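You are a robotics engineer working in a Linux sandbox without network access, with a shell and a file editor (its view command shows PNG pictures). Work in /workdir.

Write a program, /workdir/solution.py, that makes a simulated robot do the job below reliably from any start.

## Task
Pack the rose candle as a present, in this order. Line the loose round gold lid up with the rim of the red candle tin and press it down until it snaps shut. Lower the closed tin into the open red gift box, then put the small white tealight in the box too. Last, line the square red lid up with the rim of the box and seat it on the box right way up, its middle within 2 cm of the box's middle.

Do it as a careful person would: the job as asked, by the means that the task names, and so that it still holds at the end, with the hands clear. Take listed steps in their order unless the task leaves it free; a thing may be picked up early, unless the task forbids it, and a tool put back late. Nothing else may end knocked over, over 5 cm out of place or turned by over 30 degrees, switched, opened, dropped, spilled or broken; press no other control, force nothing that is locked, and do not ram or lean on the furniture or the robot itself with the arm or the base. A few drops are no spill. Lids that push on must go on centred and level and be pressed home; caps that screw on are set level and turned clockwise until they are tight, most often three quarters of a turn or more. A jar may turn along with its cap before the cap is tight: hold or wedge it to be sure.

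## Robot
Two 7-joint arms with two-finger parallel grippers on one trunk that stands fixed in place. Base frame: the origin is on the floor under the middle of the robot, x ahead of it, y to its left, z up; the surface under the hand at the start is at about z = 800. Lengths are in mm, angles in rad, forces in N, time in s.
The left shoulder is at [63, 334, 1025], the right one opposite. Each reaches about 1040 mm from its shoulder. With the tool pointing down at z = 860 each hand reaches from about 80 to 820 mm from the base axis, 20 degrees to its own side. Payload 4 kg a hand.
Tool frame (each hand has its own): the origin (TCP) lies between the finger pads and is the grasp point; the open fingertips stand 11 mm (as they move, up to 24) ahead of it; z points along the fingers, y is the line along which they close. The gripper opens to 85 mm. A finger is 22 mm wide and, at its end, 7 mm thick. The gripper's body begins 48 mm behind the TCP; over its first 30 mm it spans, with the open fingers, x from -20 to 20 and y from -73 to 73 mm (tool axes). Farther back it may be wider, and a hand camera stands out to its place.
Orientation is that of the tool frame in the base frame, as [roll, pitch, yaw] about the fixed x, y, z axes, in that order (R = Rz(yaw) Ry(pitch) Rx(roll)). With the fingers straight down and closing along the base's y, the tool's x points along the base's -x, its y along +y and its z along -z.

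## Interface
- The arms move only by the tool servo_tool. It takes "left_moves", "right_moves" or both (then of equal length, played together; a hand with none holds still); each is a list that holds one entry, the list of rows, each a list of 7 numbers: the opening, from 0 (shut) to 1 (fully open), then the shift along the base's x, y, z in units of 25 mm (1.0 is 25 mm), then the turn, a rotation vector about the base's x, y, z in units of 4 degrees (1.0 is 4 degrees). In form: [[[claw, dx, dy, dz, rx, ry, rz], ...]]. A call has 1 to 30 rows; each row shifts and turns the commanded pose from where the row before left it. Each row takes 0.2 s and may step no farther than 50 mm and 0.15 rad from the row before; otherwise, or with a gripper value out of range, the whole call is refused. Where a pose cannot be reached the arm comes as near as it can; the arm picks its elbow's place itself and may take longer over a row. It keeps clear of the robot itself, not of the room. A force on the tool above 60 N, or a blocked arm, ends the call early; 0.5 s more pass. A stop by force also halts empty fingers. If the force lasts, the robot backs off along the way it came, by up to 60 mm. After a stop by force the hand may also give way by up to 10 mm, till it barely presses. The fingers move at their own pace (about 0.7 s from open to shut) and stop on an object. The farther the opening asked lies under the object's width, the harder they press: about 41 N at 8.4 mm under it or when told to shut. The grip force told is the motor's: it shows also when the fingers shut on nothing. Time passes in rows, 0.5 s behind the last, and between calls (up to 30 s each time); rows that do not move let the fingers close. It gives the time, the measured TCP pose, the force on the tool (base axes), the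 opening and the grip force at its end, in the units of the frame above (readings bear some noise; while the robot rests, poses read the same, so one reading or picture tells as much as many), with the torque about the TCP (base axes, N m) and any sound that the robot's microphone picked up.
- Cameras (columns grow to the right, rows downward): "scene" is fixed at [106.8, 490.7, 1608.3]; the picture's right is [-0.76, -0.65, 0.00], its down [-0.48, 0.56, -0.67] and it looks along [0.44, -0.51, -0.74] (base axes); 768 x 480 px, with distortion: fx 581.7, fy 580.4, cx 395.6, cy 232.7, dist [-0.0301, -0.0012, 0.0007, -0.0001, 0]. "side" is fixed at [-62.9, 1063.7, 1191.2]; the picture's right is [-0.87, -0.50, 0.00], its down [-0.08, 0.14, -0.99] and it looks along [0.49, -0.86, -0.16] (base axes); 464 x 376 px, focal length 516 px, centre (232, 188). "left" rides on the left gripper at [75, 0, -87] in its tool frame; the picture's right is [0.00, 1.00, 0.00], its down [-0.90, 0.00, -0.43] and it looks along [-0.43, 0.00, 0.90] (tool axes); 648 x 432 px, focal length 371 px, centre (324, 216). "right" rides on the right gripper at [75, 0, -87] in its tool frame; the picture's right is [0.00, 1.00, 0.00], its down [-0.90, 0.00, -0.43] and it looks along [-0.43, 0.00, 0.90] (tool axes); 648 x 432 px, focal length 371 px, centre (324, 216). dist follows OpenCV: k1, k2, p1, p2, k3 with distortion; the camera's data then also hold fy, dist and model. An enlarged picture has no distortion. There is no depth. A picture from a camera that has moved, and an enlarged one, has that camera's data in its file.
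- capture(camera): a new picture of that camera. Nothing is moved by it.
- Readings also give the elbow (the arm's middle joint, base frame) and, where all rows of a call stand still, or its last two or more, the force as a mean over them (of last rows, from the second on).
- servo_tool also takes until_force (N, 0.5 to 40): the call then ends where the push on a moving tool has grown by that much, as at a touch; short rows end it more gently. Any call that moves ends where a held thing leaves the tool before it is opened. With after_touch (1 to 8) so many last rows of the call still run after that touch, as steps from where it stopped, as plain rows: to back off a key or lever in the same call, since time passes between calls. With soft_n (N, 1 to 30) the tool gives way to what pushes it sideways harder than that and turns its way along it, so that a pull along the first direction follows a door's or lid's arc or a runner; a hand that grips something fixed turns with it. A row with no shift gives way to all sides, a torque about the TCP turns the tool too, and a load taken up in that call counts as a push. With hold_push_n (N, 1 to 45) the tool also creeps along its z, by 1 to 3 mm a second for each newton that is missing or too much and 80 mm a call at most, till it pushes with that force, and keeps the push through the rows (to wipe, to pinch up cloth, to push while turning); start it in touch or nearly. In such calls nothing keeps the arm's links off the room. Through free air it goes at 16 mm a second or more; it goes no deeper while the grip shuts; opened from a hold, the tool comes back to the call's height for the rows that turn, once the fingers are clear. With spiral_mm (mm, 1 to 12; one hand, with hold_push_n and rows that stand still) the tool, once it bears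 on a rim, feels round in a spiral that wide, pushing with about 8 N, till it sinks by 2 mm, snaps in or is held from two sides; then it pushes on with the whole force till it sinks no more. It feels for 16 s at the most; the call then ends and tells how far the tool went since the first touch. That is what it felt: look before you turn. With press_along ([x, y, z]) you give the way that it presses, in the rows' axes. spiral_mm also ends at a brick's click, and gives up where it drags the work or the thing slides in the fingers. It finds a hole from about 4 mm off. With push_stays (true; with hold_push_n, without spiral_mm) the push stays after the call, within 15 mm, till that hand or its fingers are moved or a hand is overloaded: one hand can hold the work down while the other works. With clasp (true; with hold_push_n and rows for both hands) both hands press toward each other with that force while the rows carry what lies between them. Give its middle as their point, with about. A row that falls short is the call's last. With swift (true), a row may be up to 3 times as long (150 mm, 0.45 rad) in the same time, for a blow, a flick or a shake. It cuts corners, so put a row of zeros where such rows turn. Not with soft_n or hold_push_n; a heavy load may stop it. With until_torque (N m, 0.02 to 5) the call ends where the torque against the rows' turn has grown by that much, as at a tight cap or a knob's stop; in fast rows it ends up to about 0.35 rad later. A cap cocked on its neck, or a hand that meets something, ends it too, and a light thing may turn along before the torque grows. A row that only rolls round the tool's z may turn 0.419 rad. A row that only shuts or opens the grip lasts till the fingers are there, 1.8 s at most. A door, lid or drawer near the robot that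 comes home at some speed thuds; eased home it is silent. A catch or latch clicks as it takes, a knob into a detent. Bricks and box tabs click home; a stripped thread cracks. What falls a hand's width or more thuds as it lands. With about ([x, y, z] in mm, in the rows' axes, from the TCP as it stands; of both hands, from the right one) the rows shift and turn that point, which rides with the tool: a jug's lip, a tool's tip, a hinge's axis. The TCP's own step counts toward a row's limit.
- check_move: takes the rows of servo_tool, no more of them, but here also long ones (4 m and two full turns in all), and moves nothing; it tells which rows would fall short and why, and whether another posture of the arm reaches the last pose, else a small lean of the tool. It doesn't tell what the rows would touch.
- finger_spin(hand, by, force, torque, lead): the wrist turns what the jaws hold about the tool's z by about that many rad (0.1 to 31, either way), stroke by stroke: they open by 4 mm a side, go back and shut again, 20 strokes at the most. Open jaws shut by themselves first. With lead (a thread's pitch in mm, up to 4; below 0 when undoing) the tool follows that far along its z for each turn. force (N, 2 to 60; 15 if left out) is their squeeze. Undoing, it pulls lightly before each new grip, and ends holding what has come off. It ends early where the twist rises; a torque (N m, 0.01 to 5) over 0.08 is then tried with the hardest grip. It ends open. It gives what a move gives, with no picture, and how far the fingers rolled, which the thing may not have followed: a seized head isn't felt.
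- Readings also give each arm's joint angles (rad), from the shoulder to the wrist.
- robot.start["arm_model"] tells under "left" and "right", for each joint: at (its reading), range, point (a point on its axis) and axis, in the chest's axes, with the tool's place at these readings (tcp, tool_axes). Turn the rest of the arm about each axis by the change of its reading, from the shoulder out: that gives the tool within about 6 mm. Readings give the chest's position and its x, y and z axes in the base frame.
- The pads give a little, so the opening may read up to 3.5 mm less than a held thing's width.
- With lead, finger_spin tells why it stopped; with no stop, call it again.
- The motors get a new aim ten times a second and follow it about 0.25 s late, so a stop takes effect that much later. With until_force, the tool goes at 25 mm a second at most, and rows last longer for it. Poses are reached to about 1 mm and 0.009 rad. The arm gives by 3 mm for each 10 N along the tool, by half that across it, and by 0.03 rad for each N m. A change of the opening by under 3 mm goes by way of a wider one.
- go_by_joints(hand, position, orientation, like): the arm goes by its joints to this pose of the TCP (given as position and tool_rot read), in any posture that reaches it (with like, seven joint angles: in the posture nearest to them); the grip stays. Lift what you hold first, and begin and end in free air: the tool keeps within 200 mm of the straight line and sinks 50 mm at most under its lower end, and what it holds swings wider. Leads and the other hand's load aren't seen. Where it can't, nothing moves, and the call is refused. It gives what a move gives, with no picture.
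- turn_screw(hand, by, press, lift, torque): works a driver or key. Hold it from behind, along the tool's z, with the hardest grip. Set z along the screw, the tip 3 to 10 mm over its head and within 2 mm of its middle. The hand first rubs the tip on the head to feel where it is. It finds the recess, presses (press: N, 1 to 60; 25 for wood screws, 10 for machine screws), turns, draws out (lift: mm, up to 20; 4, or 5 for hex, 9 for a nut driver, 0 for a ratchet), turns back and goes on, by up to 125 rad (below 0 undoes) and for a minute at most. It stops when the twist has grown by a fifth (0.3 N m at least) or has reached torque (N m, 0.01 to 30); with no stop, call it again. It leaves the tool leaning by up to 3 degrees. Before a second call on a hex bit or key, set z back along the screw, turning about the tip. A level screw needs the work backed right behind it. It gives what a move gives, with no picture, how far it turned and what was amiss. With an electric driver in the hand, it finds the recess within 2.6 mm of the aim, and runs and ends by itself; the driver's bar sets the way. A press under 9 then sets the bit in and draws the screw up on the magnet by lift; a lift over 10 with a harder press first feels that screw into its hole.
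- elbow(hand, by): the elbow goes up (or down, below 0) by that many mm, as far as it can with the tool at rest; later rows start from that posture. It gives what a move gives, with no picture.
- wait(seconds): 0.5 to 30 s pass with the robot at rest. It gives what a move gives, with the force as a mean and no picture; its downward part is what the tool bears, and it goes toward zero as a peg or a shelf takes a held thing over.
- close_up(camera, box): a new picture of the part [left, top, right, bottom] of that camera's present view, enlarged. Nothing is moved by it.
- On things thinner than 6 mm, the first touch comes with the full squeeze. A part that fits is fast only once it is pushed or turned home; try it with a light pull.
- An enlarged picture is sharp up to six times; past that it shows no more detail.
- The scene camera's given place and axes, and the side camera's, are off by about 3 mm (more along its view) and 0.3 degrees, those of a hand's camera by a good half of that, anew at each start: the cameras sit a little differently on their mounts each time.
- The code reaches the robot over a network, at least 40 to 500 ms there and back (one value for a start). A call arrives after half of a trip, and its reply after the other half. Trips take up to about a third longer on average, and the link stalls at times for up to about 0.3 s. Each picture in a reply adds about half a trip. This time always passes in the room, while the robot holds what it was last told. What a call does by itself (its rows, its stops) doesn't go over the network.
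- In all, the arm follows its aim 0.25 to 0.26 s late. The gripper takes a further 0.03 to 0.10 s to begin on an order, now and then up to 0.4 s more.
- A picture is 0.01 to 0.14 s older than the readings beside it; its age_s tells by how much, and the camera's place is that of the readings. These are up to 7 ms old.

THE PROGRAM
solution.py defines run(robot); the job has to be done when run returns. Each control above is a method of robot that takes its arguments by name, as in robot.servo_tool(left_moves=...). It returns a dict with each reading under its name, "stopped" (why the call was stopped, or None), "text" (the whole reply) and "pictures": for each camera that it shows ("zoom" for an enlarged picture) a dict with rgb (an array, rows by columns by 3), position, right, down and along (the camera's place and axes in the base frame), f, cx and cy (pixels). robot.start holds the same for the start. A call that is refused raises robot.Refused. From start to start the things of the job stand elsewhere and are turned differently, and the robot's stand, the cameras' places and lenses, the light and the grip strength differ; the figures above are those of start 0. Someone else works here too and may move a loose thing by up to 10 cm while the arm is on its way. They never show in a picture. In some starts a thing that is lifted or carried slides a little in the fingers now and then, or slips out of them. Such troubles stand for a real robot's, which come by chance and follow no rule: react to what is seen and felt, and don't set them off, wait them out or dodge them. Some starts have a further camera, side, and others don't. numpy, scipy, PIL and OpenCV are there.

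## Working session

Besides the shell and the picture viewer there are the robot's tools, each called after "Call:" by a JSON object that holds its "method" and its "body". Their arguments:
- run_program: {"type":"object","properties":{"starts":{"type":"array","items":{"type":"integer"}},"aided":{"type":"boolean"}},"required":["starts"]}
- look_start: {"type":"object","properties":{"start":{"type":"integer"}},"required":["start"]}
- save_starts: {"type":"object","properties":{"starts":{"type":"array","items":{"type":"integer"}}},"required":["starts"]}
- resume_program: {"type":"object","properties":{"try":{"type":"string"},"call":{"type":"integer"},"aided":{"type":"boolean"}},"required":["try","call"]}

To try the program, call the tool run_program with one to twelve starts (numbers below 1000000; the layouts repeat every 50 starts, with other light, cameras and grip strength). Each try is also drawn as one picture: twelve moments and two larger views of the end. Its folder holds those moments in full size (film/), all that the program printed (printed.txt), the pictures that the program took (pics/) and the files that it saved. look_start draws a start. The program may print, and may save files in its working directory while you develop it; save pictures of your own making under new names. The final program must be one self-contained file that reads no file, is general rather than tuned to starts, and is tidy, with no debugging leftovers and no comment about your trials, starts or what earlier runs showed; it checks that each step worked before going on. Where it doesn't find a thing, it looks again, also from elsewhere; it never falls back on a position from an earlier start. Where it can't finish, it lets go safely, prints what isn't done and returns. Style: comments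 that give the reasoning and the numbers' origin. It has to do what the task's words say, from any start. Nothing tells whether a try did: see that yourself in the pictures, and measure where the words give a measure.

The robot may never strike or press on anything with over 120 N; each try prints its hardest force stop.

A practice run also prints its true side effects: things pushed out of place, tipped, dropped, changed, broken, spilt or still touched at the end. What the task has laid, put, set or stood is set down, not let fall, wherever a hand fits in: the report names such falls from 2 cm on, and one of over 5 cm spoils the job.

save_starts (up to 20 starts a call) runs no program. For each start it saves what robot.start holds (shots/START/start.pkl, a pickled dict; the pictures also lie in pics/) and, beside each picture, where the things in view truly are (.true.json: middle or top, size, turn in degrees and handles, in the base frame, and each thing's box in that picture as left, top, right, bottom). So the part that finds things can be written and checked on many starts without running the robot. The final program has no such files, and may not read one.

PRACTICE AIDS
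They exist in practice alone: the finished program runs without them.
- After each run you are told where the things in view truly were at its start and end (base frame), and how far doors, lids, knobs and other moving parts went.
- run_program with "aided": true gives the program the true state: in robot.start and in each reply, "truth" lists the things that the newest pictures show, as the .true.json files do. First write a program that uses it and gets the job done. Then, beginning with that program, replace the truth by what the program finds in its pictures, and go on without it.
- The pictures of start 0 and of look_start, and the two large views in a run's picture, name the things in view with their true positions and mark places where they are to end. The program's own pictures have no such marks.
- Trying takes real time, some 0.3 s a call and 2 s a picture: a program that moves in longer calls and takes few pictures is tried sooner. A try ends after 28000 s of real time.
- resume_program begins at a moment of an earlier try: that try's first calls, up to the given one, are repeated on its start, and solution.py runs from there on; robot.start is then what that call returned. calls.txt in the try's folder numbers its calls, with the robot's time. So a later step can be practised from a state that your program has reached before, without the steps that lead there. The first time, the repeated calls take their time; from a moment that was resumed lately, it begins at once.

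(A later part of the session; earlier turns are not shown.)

```bash
cd /workdir && cat src/a_geometry.py src/b_arm.py
```

```text
import itertools
from collections import Counter
from contextlib import suppress
from dataclasses import dataclass, replace
from functools import cached_property, lru_cache

import cv2
import numpy as np
from scipy.sparse.csgraph import dijkstra
from scipy.spatial.transform import Rotation

UP = np.array([0.0, 0.0, 1.0])
TABLE = 800.0             # the height of the sideboard
DEPTH = 420.0             # from its front edge to the wall


class Setback(Exception):
    """A step did not go as planned; the message says what was seen or felt."""


class NoRoom(Setback):
    """No pose of the arms fits."""


# ---------------------------------------------------------------- the things

@dataclass(frozen=True)
class Shape:
    half: float           # radius, or half the side
    height: float
    top: str = ""         # the colours of its top and of its side
    side: str = ""
    rings: tuple = ()     # the edges that run round it in a picture, from the foot up: (half, height)
    square: bool = False
    wall: float = 0.0     # thickness of the wall where the hand goes inside


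# Measured sizes of the things, from the easiest to see to the hardest.
OPEN_TIN = (33.0, 1.2), (33.0, 34.0), (31.5, 45.8)        # label, gold band, inner edge of the rim
SHUT_TIN = (33.0, 1.2), (35.0, 37.8), (34.5, 48.4)        # label, lid
SHAPES = {
    "box": Shape(65.3, 97.0, "white", "red", ((65.3, 0.0), (64.5, 97.0)), True, 2.8),
    "box lid": Shape(69.3, 30.0, "red", "red", ((69.3, 0.0), (68.2, 29.5)), True),
    "white tin": Shape(33.0, 46.0, "white", "white", OPEN_TIN),
    "green tin": Shape(35.0, 49.0, "gold", "green", SHUT_TIN),
    "closed tin": Shape(35.0, 49.0, "gold", "rose", SHUT_TIN),
    "tin": Shape(33.0, 46.0, "rose", "rose", OPEN_TIN),
    "gold lid": Shape(35.0, 11.0, "gold", "", ((35.0, 0.0), (34.45, 10.45))),
    "tealight": Shape(19.0, 17.0, "white", "", ((19.0, 0.0), (18.9, 16.0))),     # its cup mirrors the table
}
BOX_FLOOR = 3.0
LID_DEPTH = {"gold lid": 6.5, "box lid": 26.5}       # how far each sinks over its rim when it is on
BOW = Shape(35.0, 52.0)   # the bow on the box lid, as a post from the lid's foot
RIBBON = 9.0              # half the width of the ribbon, which runs along the lid's y


@dataclass(frozen=True)
class Thing:
    kind: str
    foot: np.ndarray      # the middle of its underside
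    yaw: float = 0.0      # of its sides, in degrees
    tilt: tuple = (0.0, 0.0)      # about the base's x and y, in degrees

    @property
    def shape(self):
        return SHAPES[self.kind]

    @cached_property
    def axes(self):
        return turn([*self.tilt, 0], 1) @ turn(UP, self.yaw)

    @property
    def top(self):
        return self.foot + self.axes[:, 2] * self.shape.height

    def outline(self, height, half=None, n=32):
        """n points round it at this height over its foot."""
        angle = np.arange(n) * 2 * np.pi / n
        ring = np.c_[np.cos(angle), np.sin(angle), np.zeros(n)]
        if self.shape.square:
            ring /= np.abs(ring).max(1, keepdims=True)
        return self.foot + (UP * height + (half or self.shape.half) * ring) @ self.axes.T

    def distance(self, points):
        """Signed distance of points from its body."""
        local = (points - self.foot) @ self.axes
        gaps = []
        for shape in (self.shape, BOW) if self.kind == "box lid" else (self.shape,):
            side = side_distance(shape, local)
            if shape.wall:
                side = abs(side + shape.wall / 2) - shape.wall / 2
            gaps.append(corner_distance(side, abs(local[..., 2] - shape.height / 2) - shape.height / 2))
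        return np.min(gaps, 0)

    def covers(self, point, margin=0.0):
        """Whether a point lies within its outline, as seen from above."""
        return side_distance(self.shape, (point - self.foot) @ self.axes) < margin


def side_distance(shape, local):
    if shape.square:
        return corner_distance(abs(local[..., 0]) - shape.half, abs(local[..., 1]) - shape.half)
    return np.hypot(local[..., 0], local[..., 1]) - shape.half


def corner_distance(a, b):
    """Signed distance from a solid corner, given those from its two faces."""
    return np.hypot(np.maximum(a, 0), np.maximum(b, 0)) + np.minimum(np.maximum(a, b), 0)


def turn(axis, degrees):
    return Rotation.from_rotvec(np.radians(degrees) * np.asarray(axis, float)).as_matrix()


def turn_onto(a, b):
    """The least turn that takes one unit vector to another nearby."""
    return turn(unit(np.cross(a, b)), np.degrees(np.arccos(min(a @ b, 1))))


def unit(v):
    return v / np.maximum(np.linalg.norm(v, axis=-1, keepdims=True), 1e-9)


def wrap(degrees, period=360.0):
    return (degrees + period / 2) % period - period / 2


def ahead(heading):
    return np.array([np.cos(np.radians(heading)), np.sin(np.radians(heading)), 0.0])


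# ------------------------------------------------------------------ the hand
# A pose is [x, y, z, heading, lean]. At heading 0 the fingers close along y and the camera is on the
# robot's side; a lean tips the fingers forward about the closing line, which takes the wrist back
# from the wall and the shelf. The heading is not wrapped, as the wrist cannot turn on for ever.

def attitude(pose):
    pose = np.asarray(pose, float)
    angles = np.stack([np.full(pose.shape[:-1], 180.0), -pose[..., 4], pose[..., 3]], -1)
    return Rotation.from_euler("xyz", angles, degrees=True).as_matrix() * [-1, -1, 1]


def raised(pose, by):
    return pose + np.array([0, 0, by, 0, 0])


def fingertip(opening):
    """How far the tips stand ahead of the TCP: they swing on links 57.5 mm long, 11 mm when open."""
    return np.sqrt(57.5 ** 2 - (opening / 2 - 5.7) ** 2) - 33.0


def hand_parts(opening):
    """The hand as convex parts, each a list of cross-sections (z, x from, x to, y from, y to)."""
    a, t = opening / 2, fingertip(opening)
    parts = [
        [(-48, -20, 20, -30, 30), (-78, -22, 22, -38, 38)],       # palm
        [(-80, -38, 38, -38, 38), (-260, -46, 46, -46, 46)],      # body and wrist
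        [(-80, -55, -34, -25, 25), (-118, -55, -34, -25, 25)],    # plug
        [(-78, 60, 98, -45, 45), (-160, 30, 80, -45, 45)],        # camera
    ]
    for s in (-1, 1):
        parts += [
            [(t, -11, 11, s * a, s * (a + 7)), (t - 6, -11, 11, s * a, s * (a + 13)),
             (t - 38, -11, 11, s * a, s * (a + 14))],                                     # pad
            [(t - 38, -13.5, 13.5, s * a, s * (a + 20)), (t - 51, -13.5, 13.5, s * a, s * (a + 32)),
             (-86, -13.5, 13.5, s * 30, s * 70)],                                         # outer links
            [(t - 42, -19.5, 19.5, s * (a + 2), s * (a + 16)), (-78, -19.5, 19.5, s * 8, s * 24)],  # inner link
        ]
    return parts


@lru_cache(maxsize=None)
def hand_points(opening):
    """Points on the hand's skin in the tool frame: 7 mm apart on the fingers, 20 mm farther back."""
    points = []
    for part in hand_parts(opening):
        spacing = 7.0 if part[0][0] > -45 else 20.0
        for near, far in zip(part, part[1:]):
            for z, x0, x1, y0, y1 in np.linspace(near, far, int((near[0] - far[0]) / spacing) + 2):
                xs, ys = (np.linspace(p, q, int(abs(q - p) / (1.7 * spacing)) + 2) for p, q in ((x0, x1), (y0, y1)))
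                points += [(x, y, z) for x in xs for y in ys if x in (x0, x1) or y in (y0, y1)]
    return np.unique(np.round(points, 1), axis=0)


# ------------------------------------------------------------------- the arm
# Lengths and limits are those of robot.start["arm_model"].

UPPER_ARM, FOREARM, WRIST = 420.8, 314.4, 309.5
SIGN = {"left": 1, "right": -1}


def posture(side, poses):
    """Elbow and wrist with the elbow up, the wrist's roll, and the room left to the arm's limits.

    The roll is counted from where the last joint reads 180 degrees; that joint ends 5 degrees short
    of it on both sides. The room is in mm, with a degree counted as 2 mm.
    """
    shoulder = np.array([60.0, 330.0 * SIGN[side], 1025.0])
    axes = attitude(poses)
    wrist = poses[:, :3] - WRIST * axes[:, :, 2]
    span = np.linalg.norm(wrist - shoulder, axis=1, keepdims=True)
    line = (wrist - shoulder) / span
    along = (UPPER_ARM ** 2 - FOREARM ** 2 + span ** 2) / (2 * span)
    aside = np.sqrt(np.maximum(UPPER_ARM ** 2 - along ** 2, 0))
    elbow = shoulder + along * line + aside * unit(UP - line * line[:, 2:])
    forearm = unit(wrist - elbow)
    bend = np.degrees(np.arccos(np.clip((forearm * axes[:, :, 2]).sum(1), -1, 1)))
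    hinge = np.cross(forearm, axes[:, :, 2])
    roll = np.degrees(np.arctan2(-(hinge * axes[:, :, 0]).sum(1), (hinge * axes[:, :, 1]).sum(1)))
    rough = poses[:, 3] - np.degrees(np.arctan2(line[:, 1], line[:, 0]))
    roll = SIGN[side] * (rough + wrap(roll - rough))
    room = np.min([UPPER_ARM + FOREARM - 10 - span[:, 0], span[:, 0] - 260,
                   2 * (114 - bend), 2 * (bend - 20), 2 * (roll - 7), 2 * (353 - roll)], 0)
    return elbow, wrist, roll, room


# ------------------------------------------------------------------ the room

class World:
    """What has been seen: the things on the table, and the wall behind it."""

    def __init__(self):
        self.things = {}
        self.wall = None
        self.carried = set()      # the kinds that a hand has lifted
        self.packed = set()       # those that have been set down in the box
        self.snapped = False

    def __getitem__(self, kind):
        if kind not in self.things:
            raise Setback(f"the {kind} has not been found")
        return self.things[kind]

    def move(self, thing):
        """Note a thing's new place. The box takes along what is in it."""
        old = self.things.get(thing.kind)
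        if thing.kind == "box" and old:
            swing = turn(UP, wrap(thing.yaw - old.yaw, 90))
            for kind in self.packed & set(self.things):
                self.things[kind] = replace(self[kind], foot=thing.foot + swing @ (self[kind].foot - old.foot))
        self.things[thing.kind] = thing

    def furniture_distance(self, points):
        """Distance from the wall and from the shelf on it.

        The shelf is 240 mm deep with its underside 535 mm over the table. Its brackets reach 165 mm
        out and down; they are taken to be everywhere along it.
        """
        out, under = self.wall - points[..., 0], TABLE + 535 - points[..., 2]
        brackets = corner_distance((out + under - 168) / np.sqrt(2), -under)
        return np.min([out, corner_distance(out - 240, under), brackets], 0)
from a_geometry import *  #DEV


# ------------------------------------------------------------ moving one arm

@dataclass(frozen=True)
class Load:
    """A thing as it sits in the hand."""
    kind: str
    foot: np.ndarray      # in the tool frame
    lean: float           # the hand's lean at which it is level
    twist: float          # the hand's heading less the thing's yaw
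    width: float          # the opening at which it is held
    up: np.ndarray = None     # its axis in the tool frame, once that has been seen

    @property
    def axes(self):
        """Its axes in the tool frame."""
        axes = attitude([0, 0, 0, self.twist, self.lean]).T
        return axes if self.up is None else turn_onto(axes[:, 2], self.up) @ axes

    def points(self):
        body = Thing(self.kind, np.zeros(3))
        return self.foot + np.vstack([body.outline(h, n=24) for h in (0, body.shape.height)]) @ self.axes.T

    def sagged(self):
        """As low as its edge comes if it slides by 5 mm and tips by 10 degrees."""
        return replace(self, foot=self.foot - self.axes[:, 2] * (5 + 0.18 * SHAPES[self.kind].half))

    def pose_at(self, foot, heading):
        """The hand's pose that has it level with its foot at this place."""
        return np.array([*(foot - attitude([0, 0, 0, heading, self.lean]) @ self.foot), heading, self.lean])


def between(a, b, step):
    """Poses from a to b, at most step mm and 7 degrees apart (a row may turn 8.6)."""
    n = int(max(np.linalg.norm(b[:3] - a[:3]) / step, np.linalg.norm(b[3:] - a[3:]) / 7)) + 1
    return np.linspace(a, b, n + 1)[1:]


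class Arm:
    def __init__(self, robot, side, world):
        self.robot, self.side, self.world = robot, side, world
        self.reply = robot.start
        self.aim = self.frame          # rows count from the commanded pose, so that is kept here
        self.claw = 85.0
        self.load = None
        self.other = None

    # ---- readings

    def read(self, name):
        return np.array(self.reply[f"{self.side}_{name}"], float)

    @property
    def frame(self):
        return self.read("position"), Rotation.from_euler("xyz", self.read("tool_rot")).as_matrix()

    @property
    def opening(self):
        return float(self.read("opening"))

    @property
    def pose(self):
        """The present pose; the last joint's reading tells which turn the heading is in."""
        place, axes = self.frame
        heading = np.degrees(np.arctan2(-axes[0, 1], axes[1, 1]))
        pose = np.array([*place, heading, np.degrees(np.arctan2(axes[:, 2] @ ahead(heading), -axes[2, 2]))])
        roll = 180 - np.degrees(self.read("joint angles")[6])
        pose[3] += 360 * SIGN[self.side] * round((roll - posture(self.side, pose[None])[2][0]) / 360)
        return pose

    @property
    def held(self):
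        """The load as a thing in the room."""
        place, axes = self.frame
        up = axes @ self.load.axes[:, 2]
        tilt = np.degrees(np.arcsin([-up[1], up[0]]))
        return Thing(self.load.kind, place + axes @ self.load.foot, self.pose[3] - self.load.twist, tuple(tilt))

    # ---- motion

    def play(self, frames, loose=False, **options):
        """Go through these (place, axes), one a row. Returns whether something stopped the arm."""
        for first in range(0, len(frames), 30):
            rows, aims = [], [self.aim, *frames[first:first + 30]]
            for (place, axes), (next_place, next_axes) in zip(aims, aims[1:]):
                swing = Rotation.from_matrix(next_axes @ axes.T).as_rotvec(degrees=True)
                rows.append([self.claw / 85, *((next_place - place) / 25).tolist(), *(swing / 4).tolist()])
            self.reply = self.robot.servo_tool(**{f"{self.side}_moves": [rows]}, **options)
            self.aim = aims[-1]
            self.world.snapped |= "hold_push_n" in options and "snap" in str(self.reply.get("heard"))
            trace(self, options)  #DEV
            stopped = bool(self.reply["stopped"])
            astray = np.linalg.norm(self.frame[0] - self.aim[0]) > 15 or "out of reach" in self.reply["text"]
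            if stopped or astray or loose:
                self.aim = self.frame
            if self.load and (self.opening < self.load.width - 6 or "left the tool" in str(self.reply["stopped"])):
                kind, self.load = self.load.kind, None
                self.claw = self.opening
                raise Setback(f"the {kind} slipped out of the fingers")
            if stopped:
                return True
            if astray and not loose:
                raise Setback(f"the {self.side} hand fell short of its aim")
        return False

    def shift(self, by, step=10.0, **options):
        place, axes = self.aim
        n = int(np.linalg.norm(by) / step) + 1
        return self.play([(place + np.asarray(by) * k / n, axes) for k in range(1, n + 1)], **options)

    def touch(self, depth, force=3.0):
        """Sink till the hand or its load meets something. Returns whether it did."""
        return self.shift(-UP * depth, step=4.0, until_force=force)

    def sink_to(self, height, force=3.0):
        """Go straight down to this height of the TCP in true stages. Returns whether it met something."""
        for stage in np.linspace(self.aim[0][2], height, int((self.aim[0][2] - height) / 45) + 2)[1:]:
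            self.trim()
            if self.touch(self.aim[0][2] - stage, force):
                return True
        return False

    def aim_over(self, pose):
        """Make the last few millimetres sideways, to be straight over this pose."""
        self.play([(np.array([*pose[:2], self.aim[0][2]]), attitude(pose))] * 2)

    def grip(self, opening):
        self.claw = float(np.clip(opening, 0, 85))
        self.play([self.aim] * 5)      # the fingers need up to 0.7 s, and may begin 0.4 s late

    def trim(self):
        """Take out the millimetre or so by which the arm stays off its aim."""
        (place, axes), (now, now_axes) = self.aim, self.frame
        if np.linalg.norm(place - now) > 0.7 or abs(axes - now_axes).max() > 0.006:
            self.play([(2 * place - now, axes @ now_axes.T @ axes)] * 2)
            self.aim = place, axes

    def press(self, force):
        """Press straight down with this force, then lift off."""
        self.play([self.aim] * 3, loose=True, hold_push_n=force, press_along=[0, 0, -1])
        # The arm gives 0.6 mm a newton, so the commanded pose now lies that far under the hand.
        give = self.read("force")[2] * 0.6
        self.play([(self.aim[0] + UP * (give + 25) * k / 4, self.aim[1]) for k in range(1, 5)], loose=True)

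    def travel(self, goal):
        """Go to a pose by the lowest way that is clear."""
        start = self.pose
        poses = [start]
        for corner in self.route(start, goal):
            poses += [*between(start, corner, 30.0 if self.load else 40.0), corner]
            start = corner
        if self.play([(pose[:3], attitude(pose)) for pose in poses]):
            raise Setback(f"the {self.side} arm was stopped on its way: {self.reply['stopped']}")

    def unwind(self):
        """Turn the first and third joints back together, where the upper arm stands upright.

        There they turn about the same line and can wind up against each other unnoticed, and later
        the first runs into its end.
        """
        joints = self.read("joint angles")
        if abs(joints[2]) > 0.8:
            with suppress(self.robot.Refused):
                self.reply = self.robot.go_by_joints(
                    hand=self.side, position=self.read("position").tolist(), orientation=self.read("tool_rot").tolist(),
                    like=(joints - joints[2] * np.array([1, 0, 1, 0, 0, 0, 0])).tolist())
            self.aim = self.frame
            print('  UNWOUND', self.side, joints, self.read("joint angles"), self.reply["stopped"])  #DEV

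    # ---- planning

    def gaps(self, poses, opening, skip=(), load=None, beside=None):
        """For each pose the gaps to the things, to the furniture (or the other arm, at the poses
        given as beside) and to the arm's limits."""
        points = hand_points(round(opening))
        if load:
            points = np.vstack([points, load.points()])
        points = poses[:, None, :3] + points @ attitude(poses).transpose(0, 2, 1)
        things = np.full(len(poses), 100.0)
        for kind, thing in self.world.things.items():
            near = np.linalg.norm(poses[:, :3] - thing.top, axis=1) < 270
            if kind not in skip and near.any():
                things[near] = np.minimum(things[near], thing.distance(points[near]).min(1))
        _, wrist, _, limits = posture(self.side, poses)
        links = self.links(poses)
        # The wrist joint is 55 mm in radius, the forearm 45; hand and camera stay within 95 of their axis.
        solid = [self.world.furniture_distance(points).min(1),
                 self.world.furniture_distance(wrist) - 55,
                 self.world.furniture_distance(links[:, :8]).min(1) - 45]
        if beside is not None:
            theirs = self.other.links(beside).reshape(-1, 3)
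            solid.append(np.linalg.norm(links[:, :, None] - theirs, axis=3).min((1, 2)) - 2 * 95)
        return np.stack([things, np.min(solid, 0), limits], 1)

    def links(self, poses):
        """For each pose, 8 points from elbow to wrist and 6 from there to the TCP."""
        elbow, wrist, _, _ = posture(self.side, poses)
        return np.stack([*np.linspace(elbow, wrist, 8), *np.linspace(wrist, poses[:, :3], 6)], 1)

    def risk(self, poses, opening, lifts=(0,), **kwargs):
        """How tight each pose is, also raised by each of the lifts: infinite where it does not fit."""
        risk = np.full(len(poses), np.inf)
        within = posture(self.side, poses)[3] > 0
        if within.any():
            gaps = np.min([self.gaps(raised(poses[within], lift), opening, **kwargs) for lift in lifts], 0)
            spare = gaps - (-1.5, 4.0, 0.0)
            risk[within] = np.where(spare.min(1) > 0, np.exp(-abs(spare) / (4.0, 10.0, 12.0)).sum(1), np.inf)
        return risk

    def route(self, start, goal):
        """Corners of the shortest clear way between two poses, out of a net of poses around the straight one."""
        load = self.load and self.load.sagged()
        state = dict(opening=self.opening, load=load, beside=self.other.pose[None])
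        ends = np.array([start, goal])
        at_ends = self.gaps(ends, **state) - 1.5
        hang = load.points()[:, 2].max() if load else 24.0

        def lack(poses):
            """By how much each pose lacks the room asked for, which is less close to an end that has less."""
            away = np.linalg.norm(poses[:, None] - ends, axis=2)
            wanted = np.minimum((14, 14, 4), (at_ends + 0.07 * away[..., None]).min(1))
            # Things may have been moved since they were seen, so long ways lead above the tallest.
            height = np.minimum(TABLE + SHAPES["box"].height + 10 + hang, (ends[:, 2] - 20 + 0.6 * away).min(1))
            # A load is kept over the table.
            edge = min(self.world.wall - DEPTH + 50, ends[:, 0].min()) if self.load else 0
            return np.max([(wanted - self.gaps(poses, **state)).max(1), (height - poses[:, 2]) / 8,
                           (edge - poses[:, 0]) / 8], 0).clip(0)

        if lack(between(start, goal, 15.0)).max() == 0:
            return [goal]
        nodes = []
        for share, turned, back, rise in itertools.product(
                (0, 0.25, 0.5, 0.75, 1), (0, None, 1), (0, 50, 110, 190, 290), (0, 30, 60, 85, 110, 150)):
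            place = (start + share * (goal - start))[:3]
            facing = (start + (share if turned is None else turned) * (goal - start))[3:]
            nodes.append([place[0] - back, place[1], max(place[2], ends[:, 2].min() + rise), *facing])
            if not self.load and nodes[-1][2] > TABLE + 130:
                nodes.append([*nodes[-1][:4], 0.0])       # an empty hand may turn upright
        nodes = np.unique(np.round(nodes), axis=0)
        nodes = np.vstack([ends, nodes[lack(nodes) < 5]])
        length = np.linalg.norm(nodes[:, None] - nodes, axis=2) + 30
        fine = np.full(length.shape, np.nan)
        for tries in range(400):
            # A leg is checked only once it is part of the best way; the more have failed, the less
            # are long ones trusted.
            cost = length + np.where(np.isnan(fine), tries * (length / 130) ** 2, fine)
            before = dijkstra(cost, indices=1, return_predecessors=True)[1]
            way = [0]
            while way[-1] != 1:
                way.append(before[way[-1]])
            legs = list(zip(way, way[1:]))
            if all(fine[leg] < 1e6 for leg in legs):
                return list(nodes[way[1:]])
            for a, b in (leg for leg in legs if np.isnan(fine[leg])):
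                worst = lack(between(nodes[a], nodes[b], 15.0)).max()
                fine[a, b] = fine[b, a] = 20 * worst + 3 * worst ** 2 if worst < 8 else 1e6
        raise Setback(f"no clear way was found for the {self.side} hand")
```

```bash
cd /workdir && cat src/c_view.py src/d_match.py src/d_eyes.py src/dev_tail.py
```

```text
from b_arm import *  #DEV


# -------------------------------------------------------------------- seeing

@dataclass(frozen=True)
class Camera:
    place: np.ndarray
    axes: np.ndarray      # columns: right, down, along
    f: float
    centre: np.ndarray
    size: tuple           # columns, rows

    @staticmethod
    def of(picture):
        return Camera(np.array(picture["position"], float),
                      np.array([picture["right"], picture["down"], picture["along"]], float).T,
                      picture["f"], np.array([picture["cx"], picture["cy"]]) - 0.5, picture["rgb"].shape[1::-1])

    def moved(self, place, axes):
        return replace(self, place=place + axes @ self.place, axes=axes @ self.axes)

    def seen_from(self, place, axes):
        return self.moved(-place @ axes, axes.T)

    def project(self, points):
        local = (points - self.place) @ self.axes
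        return self.centre + self.f * local[..., :2] / np.maximum(local[..., 2:], 1e-3)

    def onto(self, pixels, height):
        """Where the rays of these pixels meet a level plane."""
        rays = np.insert((np.asarray(pixels, float) - self.centre) / self.f, 2, 1.0, axis=-1) @ self.axes.T
        return self.place + rays * (height - self.place[2]) / np.minimum(rays[..., 2:], -1e-3)


def sample(image, pixels):
    """The image at these pixels, interpolated; zero outside it."""
    flat = np.clip(pixels, -1e4, 1e4).astype(np.float32).reshape(-1, 1, 2)
    values = [cv2.remap(image, flat[i:i + 30000], None, cv2.INTER_LINEAR) for i in range(0, len(flat), 30000)]
    return np.concatenate(values).reshape(pixels.shape[:-1] + image.shape[2:])


def free_view(camera, opening, load=None):
    """1 where a camera, given in a hand's tool frame, looks past that hand and what it holds."""
    free = np.ones(camera.size[::-1], np.float32)
    solids = [np.array([(x, y, z) for z, x0, x1, y0, y1 in part for x in (x0, x1) for y in (y0, y1)])
              for part in hand_parts(opening)]
    for solid in solids + ([load.points()] if load else []):
        if ((solid - camera.place) @ camera.axes[:, 2]).min() > 5:
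            hull = cv2.convexHull(np.clip(camera.project(solid), -1e4, 1e4).astype(np.int32))
            cv2.fillConvexPoly(free, hull, 0.0)
    return cv2.erode(free, np.ones((13, 13)))     # 6 px is 2 mm at the fingers


def hidden(points, eye, things):
    """Which points lie behind one of the things, as seen from the eye."""
    behind = np.zeros(points.shape[:-1], bool)
    for thing in things:
        start = (points - thing.foot) @ thing.axes
        rays = unit(eye - points) @ thing.axes
        rays /= np.maximum(rays[..., 2:], 0.1)
        for shape in (thing.shape, BOW) if thing.kind == "box lid" else (thing.shape,):
            # Follow each ray through the heights that the thing takes up.
            heights = np.linspace(np.maximum(start[..., 2:], 0), shape.height, 8)
            side = side_distance(shape, start + rays * (heights - start[..., 2:]))
            within = (side_distance(shape, start) < 0) & (shape.wall > 0)
            behind |= np.where(within, side[-1] > -shape.wall - 2, side.min(0) < 2) & (start[..., 2] < shape.height - 2)
    return behind
from c_view import *  #DEV


# Each colour is a streak from lit to shaded in the plane of log(R/G) and log(G/B), counted from the
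# table's wood, which takes out the camera's cast. Measured on the things under this room's lamps.
COLOURS = {
    "wood": ((-0.25, -0.17), (0.22, 0.17)),
    "white": ((-0.55, -0.63), (0.10, -0.27)),
    "green": ((-0.47, -0.28), (-0.33, -0.03)),
    "gold": ((0.25, 0.45), (0.35, 1.00)),
    "yellow": ((-0.35, 0.30), (-0.05, 1.10)),
    "rose": ((0.45, -0.32), (1.20, 0.00)),
    "red": ((1.30, 0.00), (3.00, -0.30)),
}
WOOD = np.array([0.72, 0.80])


class Look:
    """One picture, ready to be matched against."""

    def __init__(self, rgb, camera, free, wood=WOOD):
        self.camera, self.free = camera, free
        self.rgb = cv2.GaussianBlur(rgb.astype(np.float32), (0, 0), 1.1)
        self.hue = -np.diff(np.log(self.rgb + 1), axis=2)
        self.wood = wood

    @cached_property
    def colours(self):
        """For each colour, how surely each pixel has it."""
        near = {}
        for name, (lit, shaded) in COLOURS.items():
            offset, streak = self.hue - self.wood - lit, np.subtract(shaded, lit)
            along = (offset @ streak / (streak @ streak)).clip(0, 1)
            near[name] = 1 / (((offset - along[..., None] * streak) ** 2).sum(2) + 0.06 ** 2) ** 2
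        total = sum(near.values()) + 1 / 0.45 ** 4      # farther than 0.45 from all is none of them
        colours = {name: (value / total).astype(np.float32) for name, value in near.items()}
        for name, other in ("rose", "red"), ("red", "rose"), ("gold", "yellow"), ("yellow", "gold"):      # in deep shade and in glare they meet
            colours[name] = ((near[name] + 0.7 * near[other]) / total).astype(np.float32)
        return colours

    def sees(self, points, others=()):
        seen = sample(self.free, self.camera.project(points))
        return seen * ~hidden(points, self.camera.place, others)

    def colour(self, name, points):
        return sample(self.colours[name], self.camera.project(points))

    def steps(self, segments, offsets, others=()):
        """How sharp a step in colour runs beside each segment, at these offsets in mm: 0 to 1.

        Also gives which segments are in view, and for each the shift in space that is such a mm.
        """
        points = np.linspace(segments[:, 0], segments[:, 1], 9, axis=1)[:, 1::2]
        sight = points.mean(1) - self.camera.place
        across = unit(np.cross(segments[:, 1] - segments[:, 0], sight))
        pixels = self.camera.project(points[:, :, None] + offsets[:, None] * across[:, None, None])
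        pixel = unit(pixels[:, :, -1:] - pixels[:, :, :1])
        # The sign is kept along a segment, so that the wood's grain cancels out.
        before, after = (sample(self.rgb, pixels + k * pixel).mean(1) for k in (-1, 1))
        level = (sample(self.rgb, pixels - 3 * pixel) + sample(self.rgb, pixels + 3 * pixel)).mean(1) / 2
        step = (after - before) / (level + 8)
        size = np.sqrt((step ** 2).mean(2) + 6 * step.var(2))      # a change of hue is seldom a shadow
        size /= size + 0.2
        size = (size - np.percentile(size, 35, axis=1, keepdims=True)).clip(0)      # less grain and noise
        return size * sample(self.free, pixels).min(1), self.sees(points, others).min(1) > 0.5, across


def facets(ring, eye):
    """The outward normals of a ring's segments, and which of them face the eye or eyes."""
    sides = np.roll(ring, -1, 0) - ring
    normals = unit(np.cross(sides, np.cross(sides[0], sides[len(ring) // 4])))
    return normals, ((eye[..., None, :] - ring) * normals).sum(-1) > 0


def edges(thing, eye):
    """The edges of a thing that show from the eye, as segments."""
    def segments(ring):
        return np.stack([ring, np.roll(ring, -1, 0)], 1)

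    rings = thing.shape.rings
    found = [segments(thing.outline(rings[-1][1], rings[-1][0]))]
    for (half, low), (_, high) in zip(rings, rings[1:]):
        under, over = thing.outline(low, half), thing.outline(high, half)
        facing = facets(under, eye)[1]
        posts = np.linspace(under, over, int((high - low) / (0.25 * half)) + 2)[:, facing != np.roll(facing, 1)]
        found += [segments(under)[facing], np.stack([posts[:-1], posts[1:]], 2).reshape(-1, 2, 3)]
    if thing.kind == "box lid":
        for x, y in itertools.product((-RIBBON, RIBBON), (-60, -45, 30, 45)):
            found.append(thing.top + np.array([[[x, y, 0], [x, y + 15, 0]]]) @ thing.axes.T)
    return np.concatenate(found)


def best_shift(steps, offsets, slopes, spread):
    """The change of pose that lays most segments on steps, by drawing ever closer round the best draws.

    slopes tells how far each segment moves for each coordinate, spread how far off each may be.
    """
    random = np.random.default_rng(0)
    mean, scatter = np.zeros(len(spread)), np.eye(len(spread))
    for _ in range(10):
        draws = mean + random.standard_normal((600, len(spread))) @ scatter
        columns = ((draws * spread) @ slopes.T - offsets[0]) / (offsets[1] - offsets[0])
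        rows = np.broadcast_to(np.arange(len(steps)), columns.shape)
        worth = sample(steps, np.stack([columns, rows], 2)).sum(1) - 0.15 * (draws ** 2).sum(1)
        best = draws[np.argsort(-worth)[:30]]
        mean, scatter = best.mean(0), 1.3 * np.linalg.qr(best - best.mean(0), mode="r") / np.sqrt(len(best))
    return mean * spread


def fit(looks, thing, spread, others=()):
    """Lay a thing's edges on those in the pictures. spread: how far x, y, z (mm) and its turns about
    them (degrees) may be off. Gives the thing and how sharp its edges are there."""
    offsets = np.linspace(-15, 15, 101)
    for _ in range(2):
        steps, slopes = [], []
        for look in looks:
            segments = edges(thing, look.camera.place)
            found, seen, across = look.steps(segments, offsets, others)
            steps.append(found[seen])
            slopes.append(np.c_[across, np.radians(np.cross(segments.mean(1) - thing.foot, across))][seen])
        steps, slopes = np.concatenate(steps), np.concatenate(slopes)
        if len(steps) < 8:
            return thing, 0.0
        change = best_shift(steps, offsets, slopes, np.array(spread, float))
        thing = Thing(thing.kind, thing.foot + change[:3], thing.yaw + change[5], tuple(thing.tilt + change[3:5]))
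    return thing, sum(np.interp(at, offsets, row) for at, row in zip(slopes @ change, steps)) / (len(steps) + 4)


def likeness(looks, thing, shifts=np.zeros((1, 3)), others=(), strict=1):
    """How well the colours in the pictures suit a thing, for each of these shifts of it: up to 1.

    Its top and side must have their colours, and what lies just outside its outline must not; strict
    weighs the latter. Also gives how much of it is seen, as a number of whole views.
    """
    shape = thing.shape
    (half, _), (_, high) = shape.rings[:2]
    top = np.vstack([thing.outline(shape.height, shape.half * share, n) for share, n in ((0.4, 8), (0.8, 16))])
    ribbon = np.zeros((0, 3))
    if thing.kind == "box lid":
        top = thing.top + np.array([*itertools.product((-58, -42, -24, 24, 42, 58), (-56, -28, 28, 56), [0])]) @ thing.axes.T
        ribbon = thing.top + np.array([-64, -55, -46, 46, 55, 64])[:, None] * thing.axes[:, 1]
    rim, waist = thing.outline(shape.height, n=16), thing.outline(high / 2, half, 16)
    worth, weight = np.zeros((2, 4, len(shifts)))
    for look in looks:
        normals, facing = facets(rim, look.camera.place - shifts)
        outside = (rim + np.roll(rim, -1, 0)) / 2 + 6 * normals
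        squarely = (unit(look.camera.place - shifts[:, None] - waist) * normals).sum(2).clip(0)
        tests = [(0, shape.top, top, 1), (1, shape.side, (waist + np.roll(waist, -1, 0)) / 2, 6 * squarely),
                 (2, "yellow", ribbon, 2), (3, shape.top, outside, ~facing),
                 (3, shape.side or shape.top, outside + thing.foot - thing.top, facing)]
        for part, colour, points, counts in tests:
            if colour and len(points):
                points = points + shifts[:, None]
                seen = look.sees(points, others) * counts
                worth[part] += (seen * look.colour(colour, points)).sum(1)
                weight[part] += seen.sum(1)
    overall = (worth[:3].sum(0) + 1) / (weight[:3].sum(0) + 4)
    worst = ((worth[:3] + 5 * overall) / (weight[:3] + 5)).min(0)      # a part that is hardly seen tells little
    spill = (worth[3] + 1) / (weight[3] + 3)
    return np.sqrt(overall * worst) * (1 - 0.8 * spill) ** strict, weight[:2].sum(0) / 24
from d_match import *  #DEV
keep=lambda *a:0  #DEV


JUDGE = []  #DEV
PLAIN = 0.8        # a merit that chance does not reach
NUDGE = 130.0      # how far from its last place a thing is sought at once: it may be moved by 100 mm


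def finger_edges():
    """Edges of the open fingers in the tool frame: the pad's outline and the bright strip beside it."""
    a, tip, end, x = 42.3, 10.0, -25.0, 9.65      # as they show in the pictures, on average
    lines = [((-x, a, end + 3), (-x, a, tip - 3)), ((3 - x, a, tip), (x - 3, a, tip))]
    lines += [((x, a + y, end + 3), (x, a + y, tip - 3)) for y in (3.0, 8.3)]
    lines += [((x, a + 3.7, z), (x, a + 7.6, z)) for z in (end, tip)]
    points = np.array([np.linspace(p, q, 4) * (1, side, 1) for p, q in lines for side in (-1, 1)])
    return np.stack([points[:, :-1], points[:, 1:]], 2).reshape(-1, 2, 3)


def resting_places(kind, low, high, step, world):
    """A grid of places between two corners where a thing could lie, each at the height where it would rest.

    Only what has been carried may have come to lie in or on another thing.
    """
    feet = np.mgrid[low[0]:high[0]:step, low[1]:high[1]:step, TABLE:TABLE + 1].reshape(3, -1).T
    shape, possible = SHAPES[kind], np.ones(len(feet), bool)
    for other in world.things.values():
        if kind in ("box", other.kind):
            continue
        side = side_distance(other.shape, (feet - other.foot) @ turn(UP, other.yaw))
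        over = side < shape.half - 8
        height = np.where(over, other.top[2], TABLE)
        if other.kind == "box" and kind == "box lid":
            height[side < -50] -= LID_DEPTH[kind]
        elif other.kind == "box":
            height[side < 5 - shape.half] = other.foot[2] + BOX_FLOOR
        feet[:, 2] = np.maximum(feet[:, 2], height)
        # A gold lid on a closed tin could not be told from that tin's own.
        if kind not in world.carried or (kind, other.shape.top) == ("gold lid", "gold"):
            possible &= ~over
    return feet[possible]


def judge(looks, thing, others):
    """Fit a thing that is about in its place. Gives it and its merit, from colours and edges."""
    loose = thing.foot[2] > TABLE + BOX_FLOOR + 2      # on another thing it may lie at any height and slant
    thing, sharp = fit(looks, thing, (3, 3, 4 * loose, 4 * loose, 4 * loose, 3 * thing.shape.square), others)
    if thing.kind == "box lid":      # only the ribbon tells one side from the next
        thing = max(thing, replace(thing, yaw=thing.yaw + 90), key=lambda t: likeness(looks, t, others=others)[0][0])
    suits, seen = likeness(looks, thing, others=others)
    JUDGE[:] = suits[0], sharp, seen[0]  #DEV
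    return thing, np.sqrt(suits[0] * min(1, seen[0] + 0.2)) * np.clip((sharp - 0.1) / 0.3, 0, 1.3)


def search(looks, kind, low, high, world, others):
    """The likeliest places of a thing between two corners of the table, fitted and with their merit."""
    shape = SHAPES[kind]
    step = 2.5 + shape.half / 7

    def scores(feet, yaws, blockers):
        strict = 1 if shape.square else 2.5      # the edge of any white surface is half like a candle
        results = [likeness(looks, Thing(kind, np.zeros(3), yaw), feet, blockers, strict) for yaw in yaws]
        return np.array([suits * np.sqrt(np.minimum(1, seen)) for suits, seen in results])

    feet = resting_places(kind, low, high, step, world)
    if not len(feet):
        return []
    yaws = np.arange(0, 180 if kind == "box lid" else 90, 15) if shape.square else [0]
    coarse = scores(feet, yaws, [thing for thing in others if thing.foot[2] > TABLE + 60])
    found = []
    for _ in range(14):
        turned, at = np.unravel_index(coarse.argmax(), coarse.shape)
        coarse[:, np.linalg.norm(feet - feet[at], axis=1) < 0.5 * shape.half] = 0
        near = feet[at] + np.mgrid[-3:4, -3:4, 0:1].reshape(3, -1).T * step / 3
        near_yaws = yaws[turned] + np.arange(-9, 10, 3) if shape.square else [0]
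        fine = scores(near, near_yaws, others)
        turned, at = np.unravel_index(fine.argmax(), fine.shape)
        if fine.max() > 0.1:
            found.append(judge(looks, Thing(kind, near[at], near_yaws[turned]), others))
            if found[-1][1] > PLAIN:
                break
    return found


def find_wall(looks):
    """The x at which the table's wood ends for good and the pale wall begins, or None."""
    grid = np.mgrid[500:1200:2, -500:700:10, TABLE:TABLE + 1].transpose(1, 2, 3, 0)[:, :, 0]
    worth = 0
    for look in looks:
        wood, white = (look.colour(name, grid) * look.sees(grid) for name in ("wood", "white"))
        beyond = np.cumsum(wood[::-1] > 0.7, 0)[::-1]
        worth = worth + (wood[:-20] * (white[8:-12] + white[20:]) / 2 * np.exp(-beyond[4:-16] / 3)).sum(1)
    print('  wall', grid[worth.argmax(), 0, 0] + 8, worth.max().round(1))  #DEV
    # The wall's shadow takes the last 8 mm of the wood.
    return grid[worth.argmax(), 0, 0] + 8 if worth.max() > 5 else None


class Eyes:
    """Keeps the world up to date from the hands' cameras."""

    def __init__(self, robot, world, arms):
        self.robot, self.world, self.arms = robot, world, arms
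        self.mount, self.wood = {}, {}
        self.doubted = set()      # kinds that were not found where they were last seen
        pictures = robot.start["pictures"]
        for arm in arms:
            self.calibrate(arm, pictures[arm.side])
        # Until it is seen, the wall is taken to be so near that its shelf just clears the hands.
        nearest = max(arm.frame[0][0] for arm in arms) + 300
        world.wall = find_wall([self.look(arm, pictures[arm.side]) for arm in arms]) or nearest

    def calibrate(self, arm, picture):
        """Learn a camera's true place from the open fingers, and its colour cast from the wood."""
        camera = Camera.of(picture).seen_from(*arm.frame)
        look = Look(picture["rgb"], camera, np.ones(camera.size[::-1], np.float32))
        offsets, error = np.linspace(-7, 7, 113), np.zeros(3)
        for _ in range(2):
            steps, _, across = look.steps(finger_edges() + error, offsets)
            error += best_shift(steps, offsets, across, np.full(3, 2.0))
        self.mount[arm.side] = replace(camera, place=camera.place - error)
        wood = (look.colours["wood"] > 0.8) & (abs(look.rgb[..., 0] - 150) < 25)      # in middling light
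        self.wood[arm.side] = np.median(look.hue[wood], 0) if wood.mean() > 0.01 else WOOD
        print('  calib', arm.side, error.round(1), self.wood[arm.side].round(2), wood.mean().round(2))  #DEV

    def look(self, arm, picture=None):
        picture = picture or self.robot.capture(camera=arm.side)["pictures"][arm.side]
        camera = self.mount[arm.side].moved(*arm.frame)
        free = np.prod([free_view(camera.seen_from(*a.frame), a.opening) for a in self.arms], 0)
        keep(self, arm, picture)  #DEV
        return Look(picture["rgb"], camera, free, self.wood[arm.side])

    def others(self, kind):
        things = [*self.world.things.values(), *(arm.held for arm in self.arms if arm.load)]
        return [thing for thing in things if thing.kind != kind]

    def locate(self, looks, kind, reach=np.inf):
        """Find a thing within this reach of where it was last seen, or anywhere on the table."""
        world, others = self.world, self.others(kind)
        old = world.things.get(kind)
        low, high = np.array([world.wall - DEPTH, -550]), np.array([world.wall, 750])
        found = [(None, 0.0)]
        if old:
            low, high = np.maximum(low, old.foot[:2] - reach), np.minimum(high, old.foot[:2] + reach)
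            found.append(judge(looks, old, others))
        J = list(JUDGE)  #DEV
        if found[-1][1] < PLAIN:
            found += search(looks, kind, low, high, world, others)
        thing, merit = max(found, key=lambda f: f[1])
        # Straight edges and plain red match by chance more easily than round ones.
        sure = merit > (0.56 if SHAPES[kind].square else 0.38)
        print('  locate', kind, thing and (thing.foot.round(1), round(thing.yaw, 1), np.round(thing.tilt)), 'merit %.2f' % merit, 'old', old and ('%.2f' % found[1][1], np.round(J, 2)), 'moved', old and thing and np.linalg.norm(thing.foot - old.foot).round(1), '' if sure else 'NOT SURE')  #DEV
        if sure:
            world.move(thing)
            self.doubted.discard(kind)
        return sure

    def contradicted(self, looks, kind):
        """Whether the place where a thing was last seen is in plain view and does not look like it."""
        suits, seen = likeness(looks, self.world[kind], others=self.others(kind))
        return seen[0] > 0.6 and suits[0] < 0.2

    def find(self, kind, *arms):
        """Look with these hands at a thing, at what they hold and at its neighbours. Gives the thing or None."""
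        looks = [self.look(arm) for arm in arms]
        for arm in arms:
            if arm.load:
                self.follow_load(looks, arm)
        if not self.locate(looks, kind, NUDGE):
            self.doubted.add(kind)
            return None
        for other in list(self.world.things):
            if other != kind and self.contradicted(looks, other):
                self.locate(looks, other, NUDGE)
        return self.world[kind]

    def follow_load(self, looks, arm):
        """See how a load sits in the hand now: it may have slid or swung between the pads."""
        kind = arm.load.kind
        slant = 2.5 * (kind != "tealight")      # which is too small to show its slant
        thing, sharp = fit(looks, arm.held, (3, 3, 3, slant, slant, 3 * arm.held.shape.square), self.others(kind))
        suits = likeness(looks, thing, others=self.others(kind))[0][0]
        place, axes = arm.frame
        up = thing.axes[:, 2] @ axes
        lean = np.degrees(np.arctan2(-up[0], -up[2]))
        print('  in hand', kind, 'foot change', ((thing.foot - place) @ axes - arm.load.foot).round(1), 'lean %.1f twist %.1f' % (lean - arm.load.lean, wrap(arm.pose[3] - thing.yaw - arm.load.twist)), 'tilt', np.round(thing.tilt, 1), 'sharp %.2f suits %.2f' % (sharp, suits))  #DEV
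        if sharp < 0.2 or suits < 0.2:
            raise Setback(f"the {kind} does not sit in the hand as it was taken")
        arm.load = replace(arm.load, foot=(thing.foot - place) @ axes, twist=arm.pose[3] - thing.yaw, up=up,
                           lean=lean if abs(lean - arm.load.lean) > 2.5 else arm.load.lean)

    def take_stock(self, looks):
        """Find all things in these pictures. Gives the kinds that are missing."""
        world = self.world
        if "gold lid" in world.carried and not world.snapped:      # the lid may lie on the tin, or not
            parts = {kind: world.things.pop(kind) for kind in ("tin", "gold lid") if kind in world.things}
            if not self.locate(looks, "closed tin"):
                world.things.pop("closed tin", None)
                world.things.update(parts)
        closed = world.snapped or "closed tin" in world.things
        kinds = [kind for kind in SHAPES if kind not in (("tin", "gold lid") if closed else ("closed tin",))]
        # What was put into the box need not show from afar.
        sought = [kind for kind in kinds if kind in self.doubted or kind not in world.packed]
        for _ in range(2):      # one that lies on another hides it until it is found itself
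            sought = [kind for kind in sought if not self.locate(looks, kind)]
        for kind in sought:
            if kind in world.things and (kind in self.doubted or self.contradicted(looks, kind)):
                del world.things[kind]
        return [kind for kind in kinds if kind not in world.things]
import pickle
COUNT=[0]
def keep(eyes,arm,picture):
    rec=dict(side=arm.side,picture=picture,arms={a.side:dict(frame=a.frame,opening=a.opening,load=a.load and dict(vars(a.load)),pose=a.pose) for a in eyes.arms},
             things={k:(t.foot,t.yaw,t.tilt) for k,t in eyes.world.things.items()},wall=eyes.world.wall,carried=set(eyes.world.carried),mount={k:dict(vars(v)) for k,v in eyes.mount.items()},wood=eyes.wood)
    pickle.dump(rec,open(f'view_{COUNT[0]:02d}.pkl','wb')); print('  view',COUNT[0],arm.side); COUNT[0]+=1
```

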